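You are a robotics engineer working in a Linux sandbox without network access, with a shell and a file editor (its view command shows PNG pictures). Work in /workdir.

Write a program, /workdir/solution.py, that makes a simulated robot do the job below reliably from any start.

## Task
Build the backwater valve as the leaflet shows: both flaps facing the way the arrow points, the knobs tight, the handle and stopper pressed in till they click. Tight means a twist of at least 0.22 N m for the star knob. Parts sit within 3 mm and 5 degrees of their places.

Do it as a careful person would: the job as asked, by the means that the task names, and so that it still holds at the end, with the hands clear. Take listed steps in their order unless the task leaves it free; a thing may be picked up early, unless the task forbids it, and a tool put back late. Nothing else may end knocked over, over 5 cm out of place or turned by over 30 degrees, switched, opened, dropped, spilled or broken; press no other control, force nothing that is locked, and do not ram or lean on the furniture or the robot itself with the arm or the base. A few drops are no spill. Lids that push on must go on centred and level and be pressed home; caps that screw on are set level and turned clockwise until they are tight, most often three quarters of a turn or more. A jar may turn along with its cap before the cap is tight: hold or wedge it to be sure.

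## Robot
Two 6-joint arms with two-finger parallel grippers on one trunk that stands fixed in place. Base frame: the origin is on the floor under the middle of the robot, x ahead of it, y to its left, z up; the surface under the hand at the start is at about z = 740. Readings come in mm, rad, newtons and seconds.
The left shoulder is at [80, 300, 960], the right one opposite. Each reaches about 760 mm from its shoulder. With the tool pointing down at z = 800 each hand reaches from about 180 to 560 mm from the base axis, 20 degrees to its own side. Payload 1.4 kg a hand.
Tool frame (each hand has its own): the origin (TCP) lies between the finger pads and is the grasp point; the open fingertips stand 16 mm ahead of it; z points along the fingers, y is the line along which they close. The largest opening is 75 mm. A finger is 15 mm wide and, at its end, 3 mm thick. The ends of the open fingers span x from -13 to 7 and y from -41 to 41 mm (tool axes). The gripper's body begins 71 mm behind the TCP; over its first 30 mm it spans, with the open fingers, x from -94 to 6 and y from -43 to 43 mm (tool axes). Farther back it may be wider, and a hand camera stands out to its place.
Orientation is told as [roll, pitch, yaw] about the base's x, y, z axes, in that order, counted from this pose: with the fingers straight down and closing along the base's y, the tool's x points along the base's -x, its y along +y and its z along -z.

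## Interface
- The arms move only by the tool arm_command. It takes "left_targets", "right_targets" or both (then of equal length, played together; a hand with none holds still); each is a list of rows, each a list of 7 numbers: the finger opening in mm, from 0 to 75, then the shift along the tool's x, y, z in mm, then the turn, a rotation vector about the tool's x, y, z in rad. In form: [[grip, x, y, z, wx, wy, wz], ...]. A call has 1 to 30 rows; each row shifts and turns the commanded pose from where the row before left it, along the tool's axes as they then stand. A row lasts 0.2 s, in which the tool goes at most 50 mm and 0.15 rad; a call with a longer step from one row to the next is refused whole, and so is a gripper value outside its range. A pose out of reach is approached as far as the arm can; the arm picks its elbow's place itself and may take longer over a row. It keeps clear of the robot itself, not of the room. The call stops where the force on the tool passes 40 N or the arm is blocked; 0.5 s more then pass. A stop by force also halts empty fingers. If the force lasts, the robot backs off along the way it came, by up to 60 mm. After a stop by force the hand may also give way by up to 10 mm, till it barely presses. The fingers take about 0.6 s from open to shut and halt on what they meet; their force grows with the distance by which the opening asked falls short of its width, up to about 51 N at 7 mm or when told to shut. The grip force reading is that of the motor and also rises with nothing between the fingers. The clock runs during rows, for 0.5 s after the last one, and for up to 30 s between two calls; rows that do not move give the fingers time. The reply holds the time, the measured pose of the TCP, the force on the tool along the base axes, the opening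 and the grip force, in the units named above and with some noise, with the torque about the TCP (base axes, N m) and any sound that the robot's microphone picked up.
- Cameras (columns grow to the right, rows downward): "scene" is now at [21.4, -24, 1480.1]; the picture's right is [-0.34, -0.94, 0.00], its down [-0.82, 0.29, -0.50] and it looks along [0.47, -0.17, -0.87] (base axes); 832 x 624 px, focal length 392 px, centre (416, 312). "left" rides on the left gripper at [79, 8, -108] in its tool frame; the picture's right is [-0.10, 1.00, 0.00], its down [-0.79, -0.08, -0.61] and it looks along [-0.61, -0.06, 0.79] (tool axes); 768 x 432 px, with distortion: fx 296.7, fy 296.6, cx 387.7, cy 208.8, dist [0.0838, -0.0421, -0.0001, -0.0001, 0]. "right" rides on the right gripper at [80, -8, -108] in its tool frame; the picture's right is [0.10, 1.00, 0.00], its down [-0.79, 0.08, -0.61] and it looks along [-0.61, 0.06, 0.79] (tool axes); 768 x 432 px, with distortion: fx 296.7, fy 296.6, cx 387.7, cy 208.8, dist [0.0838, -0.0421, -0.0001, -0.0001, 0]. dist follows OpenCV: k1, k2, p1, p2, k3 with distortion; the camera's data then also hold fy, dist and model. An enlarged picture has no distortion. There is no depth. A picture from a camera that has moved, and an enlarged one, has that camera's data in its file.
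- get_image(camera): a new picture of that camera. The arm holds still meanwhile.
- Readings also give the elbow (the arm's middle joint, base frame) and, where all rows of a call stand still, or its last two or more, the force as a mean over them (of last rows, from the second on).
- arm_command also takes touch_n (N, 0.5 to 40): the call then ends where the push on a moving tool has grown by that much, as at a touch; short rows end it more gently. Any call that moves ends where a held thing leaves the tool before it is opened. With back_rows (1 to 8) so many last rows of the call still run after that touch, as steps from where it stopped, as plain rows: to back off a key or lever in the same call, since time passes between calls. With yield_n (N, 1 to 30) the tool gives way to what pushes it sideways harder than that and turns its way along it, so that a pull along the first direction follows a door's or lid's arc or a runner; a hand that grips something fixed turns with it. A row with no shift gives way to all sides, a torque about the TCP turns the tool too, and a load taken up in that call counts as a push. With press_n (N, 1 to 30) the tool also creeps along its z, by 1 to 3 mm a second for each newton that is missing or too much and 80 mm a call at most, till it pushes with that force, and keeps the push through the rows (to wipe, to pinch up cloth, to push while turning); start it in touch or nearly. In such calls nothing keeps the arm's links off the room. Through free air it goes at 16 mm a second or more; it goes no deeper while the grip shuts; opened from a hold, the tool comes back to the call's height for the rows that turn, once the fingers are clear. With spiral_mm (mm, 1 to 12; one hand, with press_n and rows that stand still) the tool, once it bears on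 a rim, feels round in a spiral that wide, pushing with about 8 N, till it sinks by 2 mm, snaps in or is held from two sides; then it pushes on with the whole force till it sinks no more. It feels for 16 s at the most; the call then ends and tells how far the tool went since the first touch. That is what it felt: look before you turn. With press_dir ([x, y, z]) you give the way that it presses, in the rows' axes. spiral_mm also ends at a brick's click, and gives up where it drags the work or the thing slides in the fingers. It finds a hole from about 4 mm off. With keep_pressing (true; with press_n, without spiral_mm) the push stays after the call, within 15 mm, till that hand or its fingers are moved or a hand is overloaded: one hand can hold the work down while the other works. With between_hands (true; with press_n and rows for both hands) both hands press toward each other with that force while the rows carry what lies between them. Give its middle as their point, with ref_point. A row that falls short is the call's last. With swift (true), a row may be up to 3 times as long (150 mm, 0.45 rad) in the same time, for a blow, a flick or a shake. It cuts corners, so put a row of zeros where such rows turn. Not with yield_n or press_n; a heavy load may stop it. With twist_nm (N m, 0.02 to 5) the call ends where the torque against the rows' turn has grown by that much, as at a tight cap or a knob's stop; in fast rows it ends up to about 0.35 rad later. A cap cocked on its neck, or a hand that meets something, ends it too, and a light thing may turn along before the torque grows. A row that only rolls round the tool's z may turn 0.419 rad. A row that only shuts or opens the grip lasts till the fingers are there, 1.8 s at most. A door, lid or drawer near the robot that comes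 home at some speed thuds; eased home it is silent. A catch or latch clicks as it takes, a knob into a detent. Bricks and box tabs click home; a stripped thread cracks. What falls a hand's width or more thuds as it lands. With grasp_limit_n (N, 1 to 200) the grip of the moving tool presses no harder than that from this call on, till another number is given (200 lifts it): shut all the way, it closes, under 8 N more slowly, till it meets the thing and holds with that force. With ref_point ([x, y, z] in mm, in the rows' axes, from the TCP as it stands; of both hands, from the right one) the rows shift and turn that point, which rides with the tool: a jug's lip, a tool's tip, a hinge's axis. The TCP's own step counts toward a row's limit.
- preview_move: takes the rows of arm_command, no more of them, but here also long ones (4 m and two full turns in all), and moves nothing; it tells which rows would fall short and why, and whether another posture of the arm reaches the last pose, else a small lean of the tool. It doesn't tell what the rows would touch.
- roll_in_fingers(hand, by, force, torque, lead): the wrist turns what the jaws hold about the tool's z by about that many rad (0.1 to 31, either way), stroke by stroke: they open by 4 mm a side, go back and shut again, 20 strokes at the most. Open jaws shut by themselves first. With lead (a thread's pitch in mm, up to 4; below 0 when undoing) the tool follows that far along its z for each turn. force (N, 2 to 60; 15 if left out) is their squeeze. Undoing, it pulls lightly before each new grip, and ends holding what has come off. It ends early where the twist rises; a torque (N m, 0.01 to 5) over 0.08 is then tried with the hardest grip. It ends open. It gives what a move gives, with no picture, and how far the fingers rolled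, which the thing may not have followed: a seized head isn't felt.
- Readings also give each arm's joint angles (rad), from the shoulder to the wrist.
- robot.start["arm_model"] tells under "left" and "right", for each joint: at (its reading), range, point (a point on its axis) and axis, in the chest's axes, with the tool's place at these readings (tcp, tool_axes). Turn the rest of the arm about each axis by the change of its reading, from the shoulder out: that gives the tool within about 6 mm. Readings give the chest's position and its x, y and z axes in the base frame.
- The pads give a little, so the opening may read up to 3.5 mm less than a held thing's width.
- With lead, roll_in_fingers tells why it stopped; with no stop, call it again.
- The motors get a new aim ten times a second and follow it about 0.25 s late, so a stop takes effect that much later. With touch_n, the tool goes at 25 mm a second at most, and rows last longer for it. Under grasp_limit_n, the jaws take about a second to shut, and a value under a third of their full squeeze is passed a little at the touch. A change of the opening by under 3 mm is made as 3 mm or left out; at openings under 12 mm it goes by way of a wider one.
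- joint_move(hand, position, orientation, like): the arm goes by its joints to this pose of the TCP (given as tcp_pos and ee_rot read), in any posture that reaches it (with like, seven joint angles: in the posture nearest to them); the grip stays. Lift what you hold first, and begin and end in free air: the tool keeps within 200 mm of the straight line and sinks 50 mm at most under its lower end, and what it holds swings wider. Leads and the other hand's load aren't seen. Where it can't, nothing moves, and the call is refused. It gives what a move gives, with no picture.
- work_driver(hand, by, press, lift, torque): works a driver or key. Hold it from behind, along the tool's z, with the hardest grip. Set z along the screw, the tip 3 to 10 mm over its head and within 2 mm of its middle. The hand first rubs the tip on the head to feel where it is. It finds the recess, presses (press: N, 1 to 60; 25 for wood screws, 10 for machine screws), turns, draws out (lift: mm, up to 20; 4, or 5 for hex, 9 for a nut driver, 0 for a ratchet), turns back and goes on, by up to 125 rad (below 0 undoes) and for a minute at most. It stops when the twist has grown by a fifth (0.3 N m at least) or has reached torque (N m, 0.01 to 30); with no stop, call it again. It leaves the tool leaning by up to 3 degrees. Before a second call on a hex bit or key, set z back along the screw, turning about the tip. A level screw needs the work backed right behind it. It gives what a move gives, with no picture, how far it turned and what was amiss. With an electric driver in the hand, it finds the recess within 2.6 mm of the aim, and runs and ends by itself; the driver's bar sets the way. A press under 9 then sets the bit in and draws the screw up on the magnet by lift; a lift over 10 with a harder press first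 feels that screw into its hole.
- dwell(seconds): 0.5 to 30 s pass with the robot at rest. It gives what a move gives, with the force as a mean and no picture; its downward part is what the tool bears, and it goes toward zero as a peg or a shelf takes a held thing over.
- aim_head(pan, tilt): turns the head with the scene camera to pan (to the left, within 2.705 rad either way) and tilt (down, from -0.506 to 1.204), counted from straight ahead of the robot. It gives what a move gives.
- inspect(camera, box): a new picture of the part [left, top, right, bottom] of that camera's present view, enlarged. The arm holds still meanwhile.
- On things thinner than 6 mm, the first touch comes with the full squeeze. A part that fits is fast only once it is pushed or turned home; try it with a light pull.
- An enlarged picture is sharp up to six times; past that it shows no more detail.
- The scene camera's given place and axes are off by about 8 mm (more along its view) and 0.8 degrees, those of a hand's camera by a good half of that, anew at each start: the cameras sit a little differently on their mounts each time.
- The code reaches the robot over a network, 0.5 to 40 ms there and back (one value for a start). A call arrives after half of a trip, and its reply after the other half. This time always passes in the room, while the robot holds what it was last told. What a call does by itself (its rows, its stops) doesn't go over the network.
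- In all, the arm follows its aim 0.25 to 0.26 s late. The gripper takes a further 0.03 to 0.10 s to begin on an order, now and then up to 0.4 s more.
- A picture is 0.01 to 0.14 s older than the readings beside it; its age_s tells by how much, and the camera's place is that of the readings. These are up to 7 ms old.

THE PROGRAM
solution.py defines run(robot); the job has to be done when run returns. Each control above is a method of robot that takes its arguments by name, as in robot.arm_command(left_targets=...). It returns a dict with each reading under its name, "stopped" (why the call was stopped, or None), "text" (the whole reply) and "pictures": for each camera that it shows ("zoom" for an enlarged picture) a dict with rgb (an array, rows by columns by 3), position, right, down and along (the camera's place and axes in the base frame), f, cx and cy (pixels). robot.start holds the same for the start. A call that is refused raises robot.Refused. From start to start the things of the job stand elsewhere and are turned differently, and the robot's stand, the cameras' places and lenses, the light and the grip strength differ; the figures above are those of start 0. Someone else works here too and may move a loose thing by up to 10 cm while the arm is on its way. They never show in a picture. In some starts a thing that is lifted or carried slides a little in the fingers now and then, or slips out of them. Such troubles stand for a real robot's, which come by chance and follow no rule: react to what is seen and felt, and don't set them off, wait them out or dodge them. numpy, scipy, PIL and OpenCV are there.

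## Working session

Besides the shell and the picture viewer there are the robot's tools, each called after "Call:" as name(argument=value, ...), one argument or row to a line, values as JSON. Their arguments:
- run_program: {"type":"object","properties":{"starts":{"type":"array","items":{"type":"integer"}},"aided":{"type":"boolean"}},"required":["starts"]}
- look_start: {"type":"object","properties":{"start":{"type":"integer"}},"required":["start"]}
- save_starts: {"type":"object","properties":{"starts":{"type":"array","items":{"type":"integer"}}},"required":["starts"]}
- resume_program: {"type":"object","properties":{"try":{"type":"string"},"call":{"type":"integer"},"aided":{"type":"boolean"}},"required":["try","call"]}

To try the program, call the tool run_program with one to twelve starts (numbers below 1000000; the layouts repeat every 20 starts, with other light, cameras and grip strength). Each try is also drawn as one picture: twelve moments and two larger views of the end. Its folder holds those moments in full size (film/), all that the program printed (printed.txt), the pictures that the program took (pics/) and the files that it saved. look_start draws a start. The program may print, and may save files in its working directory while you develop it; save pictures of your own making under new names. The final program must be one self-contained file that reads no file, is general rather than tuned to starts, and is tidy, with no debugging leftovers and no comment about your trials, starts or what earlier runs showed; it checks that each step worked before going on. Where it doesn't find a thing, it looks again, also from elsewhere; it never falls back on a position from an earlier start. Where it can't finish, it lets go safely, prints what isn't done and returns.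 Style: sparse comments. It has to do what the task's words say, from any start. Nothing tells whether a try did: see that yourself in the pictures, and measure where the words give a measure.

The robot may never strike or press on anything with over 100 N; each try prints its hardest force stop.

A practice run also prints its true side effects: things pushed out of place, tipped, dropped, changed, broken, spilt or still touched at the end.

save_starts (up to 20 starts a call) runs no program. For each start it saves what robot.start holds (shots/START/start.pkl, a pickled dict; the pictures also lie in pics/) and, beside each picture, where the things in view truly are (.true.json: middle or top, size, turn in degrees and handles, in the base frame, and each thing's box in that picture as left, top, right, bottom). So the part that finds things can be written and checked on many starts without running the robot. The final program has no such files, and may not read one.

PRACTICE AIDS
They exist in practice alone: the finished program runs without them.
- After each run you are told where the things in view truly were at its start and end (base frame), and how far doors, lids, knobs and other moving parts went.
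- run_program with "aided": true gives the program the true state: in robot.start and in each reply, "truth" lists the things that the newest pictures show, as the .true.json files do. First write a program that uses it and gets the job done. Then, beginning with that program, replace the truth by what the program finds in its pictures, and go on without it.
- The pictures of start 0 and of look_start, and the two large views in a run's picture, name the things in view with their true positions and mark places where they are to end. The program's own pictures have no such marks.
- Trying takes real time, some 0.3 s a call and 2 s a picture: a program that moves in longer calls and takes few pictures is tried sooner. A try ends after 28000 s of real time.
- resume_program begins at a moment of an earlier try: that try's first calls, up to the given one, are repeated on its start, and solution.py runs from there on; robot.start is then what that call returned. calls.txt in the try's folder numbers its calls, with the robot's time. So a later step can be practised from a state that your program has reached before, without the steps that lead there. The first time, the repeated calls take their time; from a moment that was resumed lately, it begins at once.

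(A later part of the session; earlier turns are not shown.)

```bash
cd /workdir && cat src/job.py
```

```text
# ---------------------------------------------------------------- the job

HOLES = np.array([(x, y, 0) for x, y in STUDS])
SHAFT, GATE_FOOT = np.array([(0, 0, 0), (0, 0, 12.0)]), np.array([(0, -62, 0), (0, 62, 0), (0, 0, 40.0)])
LID_LEVEL, KNOB_LEVEL, THREAD_START, PITCH = 3.0, 11.0, 18.0, 1.25
SQUARE, TRUE = rad(4.4), rad(2.6)  # how far a part may be turned on its seat, and the handle before it is pressed
SNUG, TIGHT = 0.25, 0.36
STROKES = ((0.0, FIFTH), (0.7, FIFTH / 2))
# How a part may lie off its seat: along x, y and z (mm), and about them (rad).
GATE_PLAY, COVER_PLAY = vec(0.7, 0.7, 6, 0.02, 0.02, 0.01), vec(1.5, 1.5, 6, 0.02, 0.02, 0.01)
HANDLE_PLAY, ROUND_PLAY = vec(1.5, 1.5, 6, 0.007, 0.007, 0.05), vec(1.5, 1.5, 6, 0.007, 0.007, 0.3)
SLIDES_AT = rad(15)
PUSHES = (4, 10, 16, 22, 28, 34, 42)


def strokes(P, turn):
    return [P @ pose(R=rz(-a)) for a in np.linspace(0, turn, 9)]


def leaned(T, by, axis):
    """A tool pose on a knob with its foot at axis, leaning so much more."""
    return turned(T, rot(-by * T[:3, 1]), axis + 19 * UP)


def turn_to(seat, T):
    """The least turn that brings the handle's bar in line."""
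    return wrap(yaw_of(seat) - yaw_of(T), math.pi)


class Job(Hands):
    def __init__(self, robot):
        super().__init__(robot)
        self.done = []

    def at(self, x, y, z, turn=0.0):
        return self.body.T @ pose((x, y, z), rz(turn))

    def loose(self):
        return [name for name in SORTS if name in self.things and name not in self.done and not self.holder(self.things[name])]

    def near(self, thing, seat, high, wide=3.5):
        """Whether a thing that no hand holds is at its seat, or up to so far over it."""
        off = thing.T[:3, 3] - seat[:3, 3]
        return not self.holder(thing) and math.hypot(*off[:2]) < wide and -4 < off[2] < high and tilt_of(thing.T) < 0.15

    def valve_views(self, points):
        """Close views of these points on the valve: from the head, then from the hands."""
        yield self.head.look(points, 25)
        for arm in sorted(self.arms, key=lambda arm: math.dist(arm.kin.base, points[0])):
            for q in [] if arm.held else self.near_views(arm, points.mean(0), 200, 0.6, self.obstacles(arm), 55, 2)[:1]:
                arm.travel(q, 50)
                view = arm.look(np.r_[points, self.at(0, 0, 0)[None, :3, 3]], 70)
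                self.set_by_valve(arm, view, points.mean(0))
                arm.retire()
                yield view

    def examine(self, name, seat, play):
        """Looks for a part on or near its seat, and tells whether it sits right."""
        sort, is_round = SORTS[name], play is ROUND_PLAY
        corners, thing = np.concatenate(sort.shape.corners), self.things.pop(name, None) or Thing(name, sort.shape, seat)
        for view in (view.without(name) for view in self.valve_views(apply(seat, corners))):
            fit = find_edges(sort.shape, seat, [view], play, keep=5, spacing=3)
            if fit.support > 0.5 and coloured(sort, fit.T, view, 0.4):
                thing.T, self.things[name] = fit.T, thing
                right = pose(seat[:3, 3], rz(yaw_of(fit.T if is_round else seat)))
                off = thing.corners() - apply(right, corners)
                level = -5 < off[:, 2].min() and off[:, 2].max() < 2.6
                if level and np.linalg.norm(off[:, :2], axis=1).max() < 3 and gap(fit.T, right)[1] < SQUARE:
                    if not is_round:
                        thing.T = fit_edges(sort.shape, fit.T, [view], play * (1, 1, 0.02, 0.05, 0.05, 1), 3, prior=right, spacing=3).T
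                    return True
        return False

    def locate(self, name, seat=None, play=None):
        """Brings what is known of the bench up to date, and returns the part."""
        self.park()
        self.forget_views()
        if name not in self.things and seat is not None:
            self.examine(name, seat, play)
        self.scan(self.head, [other for other in self.loose() if self.things[other].T[2, 3] < TABLE + 80])
        self.search(NEEDED)
        if name not in self.things:
            raise Trouble(f"the {name} was not found")
        return self.things[name]

    def check(self, name, seat, play):
        if not self.examine(name, seat, play):
            raise Trouble(f"the {name} does not sit in its place")

    def model_valve(self):
        self.valve = Shape()
        for thing in map(self.things.get, self.built):
            self.valve.add(thing.shape, inv(self.body.T) @ thing.T)

    # ---- parts that no hand can get at

    def within_reach(self, thing, shift=0.0, most=3.5):
        """Whether the thing, shifted so, can be taken when the lid is on."""
        return self.cost_to_take(thing, shift, self.obstacles(without=[thing]) + [(LID, self.at(0, 0, LID_LEVEL))]) < most

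    def free_along(self, points, way, obstacles, room):
        moved = np.concatenate([points + share * way for share in np.linspace(0, 1, int(np.linalg.norm(way) / 15) + 2)])
        return all(shape.clearance(apply(inv(T), moved), within=room + 1) > room for shape, T in obstacles)

    def pushes(self, thing):
        """Straight shifts over the free bench towards where the thing can well be taken, each with how far off it still ends."""
        obstacles, points, found = self.obstacles(without=[thing]), thing.corners(), []
        grid = vec(*itertools.product(range(-260, 261, 20), range(-260, 261, 20), [0]))
        grid = grid[(np.linalg.norm(grid, axis=1) < 262) & (self.margin(thing.middle() + grid) > 80)]
        good = [shift for shift in grid if self.free_along(points + shift, 0 * shift, obstacles, 10) and self.within_reach(thing, shift, 1.0)]

        def off(shift):
            """A way back towards the robot counts threefold, as it is the hard one."""
            ways = np.array(good) - shift
            return np.sort(np.linalg.norm(ways, axis=1) - 2 * np.minimum(ways @ unit(thing.middle() * (1, 1, 0)), 0))[:7].mean()

        for way in (rz(a)[:, 0] for a in angles(0, 350, 10) if good):
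            free = [far for far in range(40, 261, 20) if self.free_along(points, (far + 10) * way, obstacles, 12)]
            best = min(free, key=lambda far: off(far * way), default=0)
            found += [(off(far * way), far * way) for far in (best, 0.6 * best) if off(far * way) < off(0 * way) - 20]
        return sorted(found, key=lambda push: push[0])[:14]

    def sweeps(self, thing, gasket):
        """Goals that take the gasket, upright, down behind the thing, along and up again; past the fifth, poses only ask for room."""
        obstacles, foot = self.obstacles(without=[thing, gasket]), thing.middle() * (1, 1, 0) + (TABLE + 6) * UP
        for (off, push), slant in itertools.product(self.pushes(thing), angles(-35, 35, 5)):
            drift = slant - np.clip(slant, -SLIDES_AT, SLIDES_AT)
            way, facing, lift = rz(-drift) @ unit(push), rz(math.atan2(push[1], push[0]) + slant - drift), 50 * UP
            end = way * (55 + (push @ facing[:, 0] - 20) / math.cos(slant))
            for rise, aside in itertools.product(angles(60, 110, 10), range(-70, 71, 10)):
                edge = pose(foot - 55 * way, facing @ ry(-rise)) @ pose((110, aside, 0))
                points, back = apply(edge, GASKET.cloud), end - 20 * way
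                wide = max(abs(apply(inv(edge), P)[1]) for P in (foot - 25 * way, foot + push - end))
                legs = [(points, end, obstacles), (points, lift, obstacles + [(thing.shape, thing.T)]), (points + back, lift, obstacles)]
                if wide < 68 and all(self.free_along(*leg, 7) for leg in legs):
                    for P in (edge @ pose(R=rx(flip)) @ pose(-1.5 * UP) for flip in (0, math.pi)):
                        shifts = [lift, 0, end, back, back + lift, *(np.linspace(0 * end, end, 9) - 5 * UP)]
                        yield off / 15 + (slant / rad(25)) ** 2 + (wide / 70) ** 2, [shifted(P, shift) for shift in shifts]

    def fetch(self, name):
        """Pushes a part to where a hand can take it, with the gasket, which has the length for that; tells whether there was a way."""
        thing, gasket = self.things[name], self.locate("gasket")
        goals = list(self.sweeps(thing, gasket))
        if not goals:
            return False
        arm, poses = self.bring(gasket, goals)
        self.other(arm).retire()
        arm.travel(poses[0] @ inv(arm.grasp))
        view = arm.look()
        self.regard(arm, view)
        self.set_by_valve(arm, view, apply(arm.place(), TIPS))
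        self.things.pop(name, None)
        for P in poses[:5]:
            if arm.glide(P @ inv(arm.grasp), 35):
                raise Trouble(f"the {arm.name} arm was stopped behind the {name}")
        self.regard(arm)
        self.locate(name)
        return True

    def fetch_all(self):
        for name in (*KNOBS, "handle", "stopper"):
            for _ in range(5):
                try:
                    if name not in self.things or self.within_reach(self.things[name]) or not self.fetch(name):
                        break
                except Trouble as why:
                    print(f"{why}; trying again")
                    self.recover()
                    self.locate("gasket")

    # ---- parts that are set in

    def set_in(self, name, seat, goals, lead, short, play):
        thing = self.locate(name, seat, play)
        if not self.near(thing, seat, 2.5):
            arm, poses = self.put(thing, goals, lead, short)
            seat = shifted(poses[-1], (seat[2, 3] - poses[-1][2, 3]) * UP)
            self.unhand(arm)
            self.leave(arm)
        self.check(name, seat, play)

    def fit_gate(self, name, x):
        goals = [((end - FLOOR) / 40, [self.at(x, 0, z) for z in (22, 8, end)]) for end in np.arange(FLOOR, -85, 10.5)]
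        self.set_in(name, self.at(x, 0, FLOOR), goals, GATE_FOOT, 25, GATE_PLAY)

    def fit_cover(self, name, level, release, turns):
        if name == "gasket":
            self.fetch_all()
        goals = [(0, [self.at(0, 0, z, a) for z in (42, STUD_TOP + 5, release)]) for a in turns]
        self.set_in(name, self.at(0, 0, level), goals, HOLES, 4, COVER_PLAY)
        self.built.append(name)
        self.model_valve()

    # ---- knobs

    def hold_in_place(self, thing, goals):
        """Grips a part on the valve so that the hand can take it through a goal's poses; returns the arm and those."""
        for _ in range(3):
            (_, arm, grip), (_, poses) = Planner(self, thing, goals).solve(direct=True)
            if self.grab(thing, arm, grip):
                return arm, poses
        raise Trouble(f"no hold on the {thing.name}")

    def start_thread(self, arm, first, axis):
        """Turns the held knob a little under a light push, and pulls lightly to feel that the thread has it; returns the turn."""
        arm.send([arm.aim_for(turned(first, rz(-a), axis), -RUB * UP, axis) for a in np.linspace(0, 0.4, 6)], twist_nm=SNUG)
        turn = -rotvec(arm.place() @ inv(first))[2]
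        T = turned(first, rz(-turn), axis)
        for by in (9, 15):
            arm.glide(shifted(T, by * UP), 30)
            if (arm.place() - T)[2, 3] < 0.62 * by:
                arm.glide(T, 30)
                arm.held = None
                return turn
        raise Trouble(f"the {arm.held.name} has not caught the thread")

    def fit_strokes(self, arm, T, axis, stroke):
        """How far behind this pose the strokes best begin, and with what change of lean, for reach and for room."""
        obstacles, opening = self.obstacles(arm), arm.hold.width + kind_of(KNOB).spare

        def cost(back, lean):
            margin = min(arm.joints_for(turned(leaned(T, lean, axis), rz(back - a), axis))[1] for a in (0, stroke))
            poses = [turned(leaned(T, lean + 0.035, axis), rz(back - a), axis) for a in np.linspace(0, stroke, 9)]
            room = min(arm.room_at(P, obstacles, opening) for P in poses)
            return max(0.25 - margin, 0) + 0.03 * np.clip(4 - room, 0, 10) + 0.1 * abs(back) + 0.2 * abs(lean)

        return min(itertools.product(np.arange(-0.3, min(stroke - 0.42, 0.4), 0.06), (0, -0.05, -0.1, -0.15)), key=lambda x: cost(*x))

    def screw(self, arm, stud, height, stroke):
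        """Turns the held knob down stroke by stroke until it is tight, and opens the hand."""
        knob, width, across = arm.held, arm.hold.width, inv(arm.grasp)[:3, 1]
        T = self.at(*stud, height, yaw_of(inv(self.body.T) @ knob.T)) @ inv(arm.grasp)
        askew = (math.atan2(across[1], across[0]) + 0.1) % (FIFTH / 2) - 0.1
        axis, sunk, firm = self.at(*stud, height)[:3, 3], 0.0, 0
        back, lean = self.fit_strokes(arm, shifted(T, (KNOB_LEVEL - height) * UP), self.at(*stud, KNOB_LEVEL)[:3, 3], stroke)
        first, done = turned(T, rz(back), axis), back + self.start_thread(arm, T, axis)

        def arc(start, end, step):
            T = shifted(first, -min(sunk, height - KNOB_LEVEL) * UP)
            return [turned(T, rz(-a), axis) for a in np.linspace(start, end, int(abs(end - start) / step) + 2)[1:]]

        for _ in range(round(20 * math.pi / stroke)):
            aims = [arm.aim_for(T) for T in arc(done, stroke, 0.05 if firm else 0.14)]
            stop = arm.send(aims + aims[-1:], twist_nm=TIGHT if firm else SNUG)
            reached = -rotvec(arm.place() @ inv(first))[2]
            sunk += PITCH * (reached - done) / (2 * math.pi)
            knob.T = self.at(*stud, max(height - sunk, KNOB_LEVEL), yaw_of(inv(self.body.T) @ arm.place() @ arm.grasp))
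            if stop and "torque" not in stop:
                raise Trouble(f"the {arm.name} arm was stopped at the {knob.name}: {stop}")
            arm.fingers(width + kind_of(KNOB).spare)
            if stop and firm:
                if height == THREAD_START and sunk < height - KNOB_LEVEL - 0.6:
                    raise Trouble(f"the {knob.name} sticks before it is down")
                if arm.send([arm.aim_for(T) for T in arc(reached, min(reached + 0.2, stroke + 0.08), 0.05)], twist_nm=TIGHT):
                    raise Trouble(f"the {arm.name} hand itself is blocked at the {knob.name}")
                return
            done, firm = (reached, 2) if stop else (askew, max(firm - 1, 0))
            if not stop:
                first = leaned(first, lean, axis)
                poses = arc(stroke, done, 0.14)
                arm.send([arm.aim_for(T) for T in poses + poses[-1:]])
                arm.settle(poses[-1], 2.0, tries=1)
                arm.grasp, askew, lean = inv(poses[-1]) @ knob.T, 0.0, 0.0
            arm.fingers(0)
            if abs(arm.opening - width) > 4:
                del self.things[knob.name]
                raise Trouble(f"the {knob.name} is no longer on its stud")
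        raise Trouble(f"the {knob.name} does not get tight")

    def fit_knob(self, name, stud):
        seat = self.at(*stud, KNOB_LEVEL)
        knob = self.locate(name, shifted(seat, 4 * UP), ROUND_PLAY)
        if self.near(knob, seat, 9, 6):
            arm, poses = self.hold_in_place(knob, [(cost, strokes(knob.T, stroke)) for cost, stroke in STROKES])
            height = min(knob.T[2, 3] - FLANGE, THREAD_START)
        else:
            goals = [(cost, [self.at(*stud, z, a) for z in (40, STUD_TOP + 4, THREAD_START)] + strokes(self.at(*stud, KNOB_LEVEL, a), stroke))
                     for a in angles(0, 348, 12) for cost, stroke in STROKES]
            (arm, poses), height = self.put(knob, goals, SHAFT, 6), THREAD_START
            self.work_in(arm, poses[2], RUB)
        self.screw(arm, stud, height, gap(poses[-9], poses[-1])[1])
        self.leave(arm)
        self.check(name, pose(seat[:3, 3], knob.T[:3, :3]), ROUND_PLAY)

    # ---- parts that click in

    def heard_click(self):
        return any(sound in self.heard for sound in ("click", "snap"))

    def press(self, thing, seat):
        """Pushes the part down with shut fingers, harder each time, until it clicks."""
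        top = apply(seat, thing.shape.bounds[1] * UP)
        arm, T, *_ = self.pressing_pose(thing, [top], [0 * UP])
        high = max((thing.T - seat)[2, 3], 5) + 6
        self.other(arm).retire()
        arm.fingers(0)
        arm.travel(shifted(T, max(high + 12, 45) * UP))
        view = arm.look(thing.corners(), 90)
        self.set_by_valve(arm, view, top)
        fit = find_edges(thing.shape, thing.T, [view.without(thing.name)], HANDLE_PLAY * 1.5, spacing=3)
        if thing.shape is HANDLE and fit.support > 0.5 and abs(turn_to(seat, fit.T)) > TRUE:
            thing.T = pose(thing.T[:3, 3], fit.T[:3, :3])
            raise Trouble("the handle stands askew")
        arm.glide(shifted(T, high * UP), 40)
        arm.settle(shifted(T, high * UP), 1.0)
        arm.glide(T, 20, touch_n=12)
        for force in PUSHES:
            aim = arm.aim_for(T, -force * UP, top)
            if self.heard_click() or arm.send([blend(arm.aim, aim, share) for share in (0.25, 0.5, 0.75, 1, 1)]):
                break
        arm.glide(T, 60)
        arm.glide(shifted(T, 45 * UP), 60)
        arm.retire()

    def straighten(self, handle, seat):
        right = turned(handle.T, rz(turn_to(seat, handle.T)), handle.T[:3, 3])
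        arm, _ = self.hold_in_place(handle, [(0, [handle.T, right])])
        self.regard(arm)
        arm.glide(turned(arm.place(), rz(turn_to(seat, handle.T)), handle.T[:3, 3]), 30)
        self.unhand(arm)
        self.draw_back(arm)

    def fit_plug(self, name, x, depth, turns, play):
        boss = self.things["lid"].T @ pose((x, 0, BOSS_TOP))
        seat = shifted(boss, -depth * UP)
        thing = self.locate(name, seat, play)
        if not self.near(thing, seat, depth - 3, 6):
            self.heard = ""
            goals = [(0, [boss @ pose((0, 0, z), rz(a)) for z in (20, 4, 2 - depth)]) for a in turns]
            arm, _ = self.put(thing, goals, SHAFT, 0.4 * depth)
            self.unhand(arm)
            self.draw_back(arm)
            thing.T = pose((*seat[:2, 3], max(thing.T[2, 3], seat[2, 3] + 2)), rz(yaw_of(thing.T)))
        elif thing.shape is HANDLE and not self.heard_click() and abs(turn_to(seat, thing.T)) > TRUE:
            self.straighten(thing, seat)
        if not self.heard_click():
            self.press(thing, seat)
        self.park()
        self.check(name, seat, play)
        if not self.heard_click():
            raise Trouble(f"the {name} did not click")

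    # ---- the whole

    def steps(self):
        yield from ((name, self.fit_gate, x) for name, x in zip(GATES, SLOTS))
        yield "gasket", self.fit_cover, 0.0, 9.5, (0, math.pi)
        yield "lid", self.fit_cover, LID_LEVEL, LID_LEVEL, (0,)
        yield from ((name, self.fit_knob, stud) for name, stud in zip(KNOBS, STUDS))
        yield "handle", self.fit_plug, LOCK, 29.6, (0, math.pi), HANDLE_PLAY
        yield "stopper", self.fit_plug, TEST, 11.5, angles(0, 345, 15), ROUND_PLAY

    def recover(self):
        for arm in sorted(self.arms, key=lambda arm: bool(arm.held)) * 2:
            with contextlib.suppress(Trouble):
                self.clear_off(arm)

    def persist(self, step, *arguments, tries=12):
        for left in reversed(range(tries)):
            try:
                return step(*arguments)
            except Trouble as why:
                if not left:
                    raise
                print(f"{why}; trying again")
                self.recover()

    def number_knobs(self):
        """The knob farthest behind the body goes on first, while no other is in the arm's way."""
        for name, knob in zip(KNOBS, sorted(map(self.things.get, KNOBS), key=lambda knob: -(inv(self.body.T) @ knob.T)[1, 3])):
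            knob.name, self.things[name] = name, knob

    def build(self):
        self.persist(self.survey, tries=4)
        self.number_knobs()
        for name, step, *arguments in self.steps():
            self.before = self.head.look()
            self.persist(step, name, *arguments)
            self.done.append(name)

    def give_up(self):
        """Puts back what a hand holds, or failing that sets it down, and parks the arms."""
        self.recover()
        for thing in [arm.held for arm in self.arms if arm.held]:
            with contextlib.suppress(Trouble):
                self.lay(self.bring(thing, [(0, [shifted(thing.home, kind_of(thing.shape).lift * UP), thing.home])])[0], thing.home)
        for arm in self.arms:
            if arm.held:
                with contextlib.suppress(Trouble):
                    self.set_down(arm)
        self.recover()


def run(robot):
    job = Job(robot)
    try:
        job.build()
        print("The valve is built.")
    except Trouble as why:
        print(f"Stopped: {why}. Not done: {', '.join(name for name, *_ in job.steps() if name not in job.done)}.")
        job.give_up()
```

```bash
cd /workdir && cat src/act.py
```

```text
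# ---------------------------------------------------------------- handling things

ARM_SLOP, GRASP_SLOP = stiffness((2, 2, 2, 0.006, 0.006, 0.006)), vec(2.5, 0.6, 2.5, 0.012, 0.06, 0.012)
ALONG_PADS = vec(1, 0, 1, 0, 1, 0)
HEAD_SURE = stiffness((0.3, 0.3, 0.3, 0.001, 0.001, 0.001))
RUB, DRAG = 2.5, 60.0  # N, mm
IN_HAND = (5, 5, 5, 0.02, 0.02, 0.02)


def in_series(*infos):
    """The information that is left when the errors of several measurements add up."""
    return np.linalg.inv(sum(np.linalg.inv(info + stiffness((100, 100, 100, 1, 1, 1))) for info in infos))


def sideways_doubt(info, points, centre):
    """How far (mm, one sigma) these points may be off sideways."""
    J = np.array([np.r_[axis, np.cross(p - centre, axis)] for p in points for axis in np.eye(3)[:2]])
    return math.sqrt(((J @ np.linalg.inv(info)) * J).sum(1).max())


def grasp_slop(arm, scale=1.0):
    spread, axis = np.linalg.inv(stiffness(GRASP_SLOP * (1 + (scale - 1) * ALONG_PADS), arm.place()[:3, :3])), arm.held.T[:3, 2]
    spread[3:, 3:] += kind_of(arm.held.shape).spin ** 2 * np.outer(axis, axis)
    return np.linalg.inv(spread)


def between_pads(arm, grasp):
    """The nearest grasp that lies flat between the pads."""
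    ideal = inv(arm.hold.T)
    return twisted(ideal, twist_between(ideal, grasp, TIPS) * ALONG_PADS, TIPS)


def upper_points(thing):
    """Points on the thing's upper side, the middle first."""
    points = apply(thing.T, thing.shape.cloud)
    for x, y, _ in np.r_[[points.mean(0)], spread_out(0.8 * points + 0.2 * points.mean(0), 8)]:
        column = np.array([(x, y, z) for z in np.arange(points[:, 2].max(), TABLE, -1)])
        yield from column[thing.shape.distance(apply(inv(thing.T), column)) < 0][:1]


def edge_on(thing, view):
    return thing.shape is GATE and abs(unit(thing.middle() - view.T[:3, 3]) @ thing.T[:3, 0]) < 0.25


class Hands(Bench):
    def __init__(self, robot):
        super().__init__(robot)
        self.valve, self.built = BODY, ["body"]

    def holder(self, thing):
        return next((arm for arm in self.arms if arm.held is thing), None)

    # ---- measuring

    def spot(self, arm, thing, loose):
        """Fits a thing that this hand does not hold in its view; returns its pose if it is there."""
        view = arm.look(thing.corners(), 14).without(thing.name)
        fit = find_edges(thing.shape, thing.T, [view], loose)
        if fit.support > 0.4 and coloured(SORTS[thing.name], fit.T, view, 0.3):
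            return fit.T

    def pinpoint(self, arm, thing):
        """Corrects the pose of a loose thing from close by; one that is gone is looked for round there."""
        T = self.spot(arm, thing, thing.play)
        if T is None:
            del self.things[thing.name]
            self.scan(arm)
            raise Trouble(f"the {thing.name} is not where it should be")
        thing.T = T @ pose(R=rz(-yaw_of(inv(thing.T) @ T))) if thing.shape is STOPPER else T

    def regard(self, arm, view=None):
        """Finds how the held thing sits in the fingers; returns how sure that is."""
        thing, tool = arm.held, arm.place()
        if edge_on(thing, arm.sight()):
            return grasp_slop(arm)
        view = (view or arm.look(thing.corners(), 15)).without(thing.name)
        fits = [find_edges(thing.shape, tool @ arm.taken, [view], grasp_slop(arm, scale), apply(tool, TIPS)) for scale in (1, 3)]
        slid = fits[1].support > max(fits[0].support + 0.08, 0.5) and fits[1].count > max(60, 0.9 * fits[0].count * (fits[0].support > 0.5))
        fit = fits[slid]
        seen, arm.askew = fit.support > 0.4 and fit.count > 30, fit.support < 0.4 and fit.count > 60
        if arm.askew:
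            self.check_swing(arm, arm)
            raise Trouble(f"the {thing.name} does not sit right in the fingers")
        if seen:
            thing.T, arm.grasp = fit.T, inv(tool) @ fit.T
            arm.taken = between_pads(arm, arm.grasp) if slid else arm.taken
        return fit.info * seen + grasp_slop(arm)

    def set_by_valve(self, arm, view, centre):
        """Corrects an arm, and its view, by how the valve shows; returns how sure that is."""
        prior = ARM_SLOP if arm.sure is None else arm.sure
        fit = find_edges(self.valve, self.body.T, [view.without(*self.built)], prior, centre)
        if fit.support < 0.45:
            return prior
        change = self.body.T @ inv(fit.T)
        view.T, arm.local = change @ view.T, change @ arm.local
        return fit.info + ARM_SLOP

    def gauge(self, arm, lead, watcher):
        """Finds where the held thing truly is against the valve; lead is its points that matter."""
        thing, centre = arm.held, apply(arm.place(), TIPS)
        points = apply(thing.T, lead)
        focus = np.r_[thing.corners(), points - 20 * UP]
        view = arm.look(focus, 45)
        in_hand, at_valve = self.regard(arm, view), self.set_by_valve(arm, view, centre)
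        found = T = arm.place() @ arm.grasp
        info, unseen = in_series(in_hand, at_valve), edge_on(thing, arm.sight())
        for camera in filter(None, (watcher, self.head)):
            gain = in_series(camera.sight().without(thing.name).information(thing.shape, T, centre), HEAD_SURE)
            gain = gain * (not edge_on(thing, camera.sight()))
            if camera is watcher or sideways_doubt(info + gain, points, centre) < sideways_doubt(info, points, centre) - 0.06:
                view, sure = camera.look(focus, 50), HEAD_SURE
                if camera is watcher:
                    sure = watcher.sure = self.set_by_valve(watcher, view, centre)
                view = view.without(thing.name)
                fit = find_edges(thing.shape, found, [view], in_series(info, sure) / 2, centre, spacing=4)
                if camera is watcher and unseen:
                    slid = find_edges(thing.shape, found, [view], in_series(info, sure, grasp_slop(arm, 3)), centre, spacing=4)
                    fit = slid if slid.support > fit.support + 0.08 else fit
                    if fit.support < 0.42:
                        self.check_swing(arm, watcher)
                if fit.support > 0.4:
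                    found, info = fit.T, info + in_series(fit.info, sure)
        slid_by = np.linalg.solve(in_hand, in_series(in_hand, at_valve) @ twist_between(T, found, centre))
        arm.grasp = inv(arm.place()) @ twisted(T, slid_by, centre)
        arm.taken = between_pads(arm, arm.grasp)
        arm.grasp = arm.taken if unseen else arm.grasp
        thing.T, arm.local = found, found @ inv(arm.place() @ arm.grasp) @ arm.local

    def check_swing(self, arm, watcher):
        """Looks whether the held thing has swung round between the pads."""
        thing, tool, centre = arm.held, arm.place(), apply(arm.place(), TIPS)
        view = watcher.look(centre, 190).without(thing.name)
        starts = [turned(tool @ arm.grasp, rot(a * tool[:3, 1]), centre) for a in angles(-75, 75, 15)]
        fits = [find_edges(thing.shape, T, [view], in_series(grasp_slop(arm, 2), ARM_SLOP), centre, spacing=4) for T in starts]
        fit = max(fits, key=lambda fit: fit.support * (fit.count > 60))
        if fit.support > 0.5 and gap(fit.T, thing.T)[1] > 0.15:
            arm.grasp = arm.taken = between_pads(arm, inv(tool) @ fit.T)
            thing.T, arm.askew = tool @ arm.grasp, False
            raise Trouble(f"the {thing.name} has swung in the fingers")

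    def post_watcher(self, arm, poses, lead):
        """Sends the free hand to where its camera best adds to this one's view of the held thing."""
        watcher, thing, centre = self.other(arm), arm.held, apply(arm.place(), TIPS)

        def information(view, known=0):
            return in_series(view.without(thing.name).information(thing.shape, thing.T, centre) * (not edge_on(thing, view)) + known,
                             view.without(*self.built).information(self.valve, self.body.T, centre) + ARM_SLOP)

        def doubt(q):
            return sideways_doubt(known + information(watcher.sight(watcher.place(q) @ watcher.mount)), thing.corners(), centre)

        known = information(arm.sight(), grasp_slop(arm))
        obstacles = self.obstacles(watcher) + [b for P in poses for b in arm.bodies(arm.joints_for(P @ inv(arm.grasp))[0], OPEN)]
        for q in sorted(self.near_views(watcher, apply(poses[1], lead).mean(0), 180, 0.1, obstacles, 45, 40), key=doubt)[:3]:
            with contextlib.suppress(Trouble):
                watcher.travel(q, 40)
                return watcher

    # ---- taking and laying

    def reach_to(self, arm, T, speed):
        start = arm.place()
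        stop = arm.glide(T, speed, touch_n=14)
        if gap(arm.place(), T)[0] > 3.5 if stop else arm.settle(T, 1.2) > 6:
            arm.aim = arm.read
            arm.glide(start)
            raise Trouble(f"the {arm.name} hand met something")

    def clasp(self, arm, thing, grip):
        arm.fingers(0)
        if not (arm.opening > 8 if grip.cost == ANYHOW else -4.5 < arm.opening - grip.width < 3):
            arm.fingers(grip.opening)
            raise Trouble(f"the {thing.name} was not gripped")
        arm.held, arm.hold, arm.askew, thing.view = thing, grip._replace(width=arm.opening + 0.5), False, None
        arm.grasp = arm.taken = between_pads(arm, inv(arm.place()) @ thing.T)

    def unhand(self, arm, spare=None):
        thing, arm.held = arm.held, None
        arm.fingers(arm.hold.width + (spare or kind_of(thing.shape).spare))

    def draw_back(self, arm):
        arm.aim = arm.read
        arm.glide(shifted(arm.place(), 50 * arm.way_out(arm.place(), self.obstacles())[0]))

    def grab(self, thing, arm, grip):
        """Closes the hand on a thing where it is; tells whether it was still near enough to the plan for that."""
        planned = thing.T
        thing.missed.append((arm, grip))
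        self.other(arm).retire()
        arm.fingers(grip.opening)
        way, _ = arm.way_out(planned @ grip.T, self.obstacles(), grip.opening)
        arm.travel(shifted(planned @ grip.T, BACK_OFF * way))
        for by in (25, 0):
            self.pinpoint(arm, thing)
            T = thing.T
            moved = gap(planned @ grip.T, T @ grip.T)[0] > 12
            if moved or arm.joints_for(T @ grip.T)[1] < 0:
                thing.missed *= not moved
                return False
            grazing = apply(T @ grip.T, arm.shape().cloud)[:, 2].min() < TABLE + 2.5
            self.reach_to(arm, shifted(T @ grip.T, by * way - 2.5 * grazing * UP), 60 if by else 25)
        self.clasp(arm, thing, grip)
        thing.missed.clear()
        return True

    def take(self, thing, arm, grip):
        if self.grab(thing, arm, grip):
            thing.home = thing.T if thing.home is None else thing.home
            way, _ = arm.way_out(arm.place(), self.obstacles())
            T = shifted(arm.place(), lift_off(arm, thing, arm.place(), way, self.obstacles())[0])
            for _ in range(8):
                if arm.glide(T, 50):
                    raise Trouble(f"the {thing.name} does not come free")
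                if thing.play is ON_BENCH or self.resting_gap(apply(thing.T, thing.shape.cloud)) > 12 or arm.room_at(shifted(T, 20 * UP), []) < 0:
                    break
                T = shifted(T, 20 * UP)
            arm.settle(T, 4, tries=2)
            self.regard(arm)

    def lay(self, arm, P):
        thing = arm.held
        arm.travel(shifted(P, kind_of(thing.shape).lift * UP) @ inv(arm.grasp))
        self.regard(arm)
        arm.glide(shifted(P, 8 * UP) @ inv(arm.grasp), 40, touch_n=14)
        arm.glide(shifted(P, -3 * UP) @ inv(arm.grasp), 12, touch_n=6)
        self.unhand(arm)
        thing.T, thing.play = P, ON_BENCH
        self.draw_back(arm)
        self.pinpoint(arm, thing)

    def free_spots(self, arm):
        """Tool poses that have the held thing a little over the bare bench, each with how awkward a place that is."""
        (bench, half), obstacles, load = self.top, self.obstacles(arm), arm.load()
        for u in self.rng.uniform(-1, 1, (8000, 4)):
            T = pose(apply(bench, (*(u[:2] * half), 0)), tool_axes(math.pi * u[2], 0.5 + 0.5 * u[3]))
            T = shifted(T, (TABLE + 30 - apply(T, load)[:, 2].min()) * UP)
            points = apply(T, load) - 25 * UP
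            if self.margin(points).min() > (-20 if arm.askew else 70) and arm.joints_for(T)[1] > 0.1 and arm.room_at(T, obstacles, None, load) > 12:
                room = min(shape.clearance(apply(inv(P), points)) for shape, P in obstacles)
                yield self.hazard(points).mean() + abs(math.dist(points.mean(0)[:2], arm.kin.base[:2]) - 380) / 100 - room / 30, T

    def set_down(self, arm):
        """Lets go of the held thing on a free spot of the bench, where it has to be found anew."""
        name, spots = arm.held.name, list(self.free_spots(arm))
        arm.askew = arm.askew and bool(spots)
        _, T = min(spots or self.free_spots(arm), key=lambda spot: spot[0], default=(0, None))
        if T is None:
            raise Trouble(f"no room to set the {name} down")
        arm.travel(T)
        arm.glide(shifted(T, (TABLE + 20 - T[2, 3] if arm.askew else -34) * UP), 15, touch_n=6)
        self.unhand(arm, 25)
        del self.things[name]
        self.draw_back(arm)

    def pressing_pose(self, thing, tops, ways):
        """An arm and a pose for pressing with shut fingers on one of the points and going one of the ways, and those two."""
        obstacles = self.obstacles(without=[thing])
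        axes = [tool_axes(yaw, lean) for yaw, lean in itertools.product(angles(0, 345, 15), angles(-5, 55, 5))]
        tips = [vec(math.copysign(4, -R[2, 0]), 0, 15.5) for R in axes]
        for way, top in itertools.product(ways, tops):
            options, poses = [], np.array([pose(top - R @ tip, R) for R, tip in zip(axes, tips)])
            for arm in self.arms:
                margins = np.array([arm.margins(shifted(poses, shift)) for shift in (0 * UP, 45 * UP, way)])
                for k in np.flatnonzero(margins.min(0) > 0.08):
                    wrist_load = np.linalg.norm(arm.kin.levers(arm.joints_for(poses[k])[0], tips[k])[3:, 2])
                    options.append((wrist_load / 60 + strain(margins[0, k]), arm, poses[k]))
            for _, arm, T in sorted(options, key=lambda option: option[0]):
                if all(arm.room_at(shifted(T, shift - 3 * UP), obstacles, 0) > 2 for shift in (0, way, way / 2, 48 * UP)):
                    return arm, T, top, way
        raise Trouble(f"no way found to press on the {thing.name}")

    def cost_to_take(self, thing, shift, obstacles):
        planner = Planner(self, Thing(thing.name, thing.shape, shifted(thing.T, shift)), [])
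        planner.obstacles = obstacles
        return planner.first_hold()[0]

    def drag(self, thing):
        """Draws a thing a little way under the shut fingertips, towards where it can be taken."""
        obstacles, points = self.obstacles(without=[thing]), apply(thing.T, thing.shape.cloud)

        def cost(way):
            rooms = np.array([[min(shape.clearance(apply(inv(T), P)), 0) for shape, T in obstacles] for P in (points, points + way)])
            clash = np.abs(np.diff(rooms, axis=0).clip(max=0)).sum()
            return min(self.cost_to_take(thing, way, obstacles), 12) + clash + 3 * self.hazard(points + way).mean()

        ways = sorted((DRAG * rz(a)[:, 0] for a in angles(0, 340, 20)), key=cost)[:7]
        arm, T, top, way = self.pressing_pose(thing, list(upper_points(thing)), ways)
        self.other(arm).retire()
        arm.fingers(0)
        arm.travel(shifted(T, 45 * UP))
        seen = self.spot(arm, thing, thing.play)
        T = T if seen is None else shifted(T, (seen @ inv(thing.T) @ np.r_[top, 1])[:3] - top)
        del self.things[thing.name]
        arm.glide(shifted(T, 8 * UP), 30, touch_n=10)
        pushes = [(0, k / 4) for k in range(4)] + [(share, 1) for share in np.linspace(0, 1, 16)]
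        arm.send([arm.aim_for(shifted(T, share * way), part * (4 * unit(way) - 9 * UP), top + share * way) for share, part in pushes])
        arm.glide(arm.place(), 60)
        arm.glide(shifted(arm.place(), 45 * UP), 60)

    def move_aside(self, thing):
        """Gets a thing, in whatever way it can, to where there is more room."""
        if not self.holder(thing):
            cost, arm, grip = Planner(self, thing, [], grips_anyhow(thing)).first_hold()
            if np.isfinite(cost):
                self.take(thing, arm, grip)
            else:
                self.drag(thing)
        if self.holder(thing):
            self.set_down(self.holder(thing))

    def hand_over(self, giver, P, taker, grip):
        thing = giver.held
        taker.retire()
        giver.travel(P @ inv(giver.grasp))
        self.regard(giver)
        taker.fingers(grip.opening)
        taker.travel(backed(thing.T @ grip.T, 60, 0))
        try:
            for by in (25, 0):
                T = self.spot(taker, thing, IN_HAND)
                if T is not None:
                    taker.local = thing.T @ inv(T) @ taker.local
                elif by:
                    raise Trouble(f"the {taker.name} hand's camera does not make out the {thing.name}")
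                self.reach_to(taker, backed(thing.T @ grip.T, by, 0), 60 if by else 25)
            self.clasp(taker, thing, grip)
        except Trouble:
            taker.glide(backed(taker.place(), 45, 0), 50)
            raise
        self.unhand(giver, 20)
        giver.glide(backed(giver.place(), 60, 0))
        giver.retire()
        self.regard(taker)

    def bring(self, thing, goals):
        """Gets the thing into a hold from which it can reach a goal; returns the arm and that goal's poses."""
        for _ in range(10):
            try:
                (what, *step), arm = Planner(self, thing, goals).solve()[0], self.holder(thing)
            except NoWay:
                self.move_aside(thing)
                raise
            if what == "put":
                return arm, step[0]
            if what == "take":
                self.take(thing, *step)
            elif what == "lay":
                self.lay(arm, *step)
            else:
                self.hand_over(arm, *step)
        raise Trouble(f"no good hold on the {thing.name}")

    # ---- putting in

    def line_up(self, arm, P, lead, watcher):
        for _ in range(3):
            arm.glide(P @ inv(arm.grasp), 40)
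            arm.settle(P @ inv(arm.grasp), 1.0, apply(arm.grasp, lead), 3)
            before = apply(arm.held.T, lead)
            self.gauge(arm, lead, watcher)
            if np.abs(apply(arm.held.T, lead) - before)[:, :2].max() < 0.7:
                break
        arm.settle(P @ inv(arm.grasp), 0.6, apply(arm.grasp, lead), 8)

    def work_in(self, arm, P, force):
        """Bears on the held thing where it has come to rest, and rubs it round in a spiral so that it can slip in."""
        P = shifted(P, (arm.held.T - P)[2, 3] * UP)
        ways = [rz(k * math.pi / 4)[:, 0] * share for k, share in enumerate(np.r_[0, np.linspace(0, 1, 17), [1] * 6, 0.5, 0])]
        aims = [arm.aim_for(shifted(P, way) @ inv(arm.grasp), force * (0.9 * way - UP), P[:3, 3]) for way in ways]
        arm.send(aims + aims[-1:])

    def lower(self, arm, end, short):
        """Takes the held thing down to the end in growing steps, working it past what it catches on."""
        step, stuck, worked = 6.0, 0, 0
        for _ in range(25):
            high = (arm.held.T - end)[2, 3]
            to = max(high - step, 0)
            arm.glide(shifted(end, to * UP) @ inv(arm.grasp), 20, touch_n=14)
            step, high = 1.6 * step, (arm.held.T - end)[2, 3]
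            if high - to > 3.2 and high > short:
                if stuck == 3 or worked == 4:
                    break
                self.work_in(arm, end, RUB * (1 + stuck))
                step, stuck, worked = 6.0, (stuck + 1) * (high - (arm.held.T - end)[2, 3] < 2.5 + stuck), worked + 1
            elif to == 0 or high - to > 3.2:
                return True
        return False

    def put(self, thing, goals, lead, short):
        """Lowers the thing from a goal's first pose by way of the second to within short of the third, and holds on."""
        arm, poses = self.bring(thing, goals)
        self.other(arm).retire()
        arm.travel(poses[0] @ inv(arm.grasp))
        watcher = self.post_watcher(arm, poses, lead)
        self.gauge(arm, lead, watcher)
        for _ in range(4):
            self.line_up(arm, poses[1], lead, watcher)
            if self.lower(arm, poses[2], short):
                self.gauge(arm, lead, watcher)
                off = apply(thing.T, lead) - apply(poses[2], lead)
                if np.linalg.norm(off[:, :2].mean(0)) < 5.5 and off[:, 2].max() < short + 2:
                    return arm, poses
            arm.glide(shifted(poses[1], 3 * UP) @ inv(arm.grasp), 30, touch_n=20)
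        raise Trouble(f"the {thing.name} does not go in")

    def leave(self, arm):
        """Takes an open hand off the work, and both arms out of the way."""
        self.draw_back(arm)
        self.other(arm).retire()
        arm.retire()

    def clear_off(self, arm):
        """After a mishap: frees the hand from whatever it is close to, leaving what sticks fast, and parks the arm."""
        arm.aim = arm.read
        if not arm.held and arm.grip == 0:
            arm.fingers(arm.opening + 14)
        if arm.held:
            with contextlib.suppress(Trouble):
                self.regard(arm)
        for _ in range(5):
            if arm.room(arm.q, self.obstacles(arm), None, arm.load()) > 20:
                break
            start = arm.place()
            arm.glide(shifted(start, 25 * (UP if arm.held else arm.way_out(start, self.obstacles(arm))[0])), 40)
            if arm.held and (arm.place() - start)[2, 3] < 12 and arm.force[2] < -8:
                arm.glide(start, 40)
                self.unhand(arm)
        if arm.held and arm.askew:
            self.set_down(arm)
        arm.retire()
```

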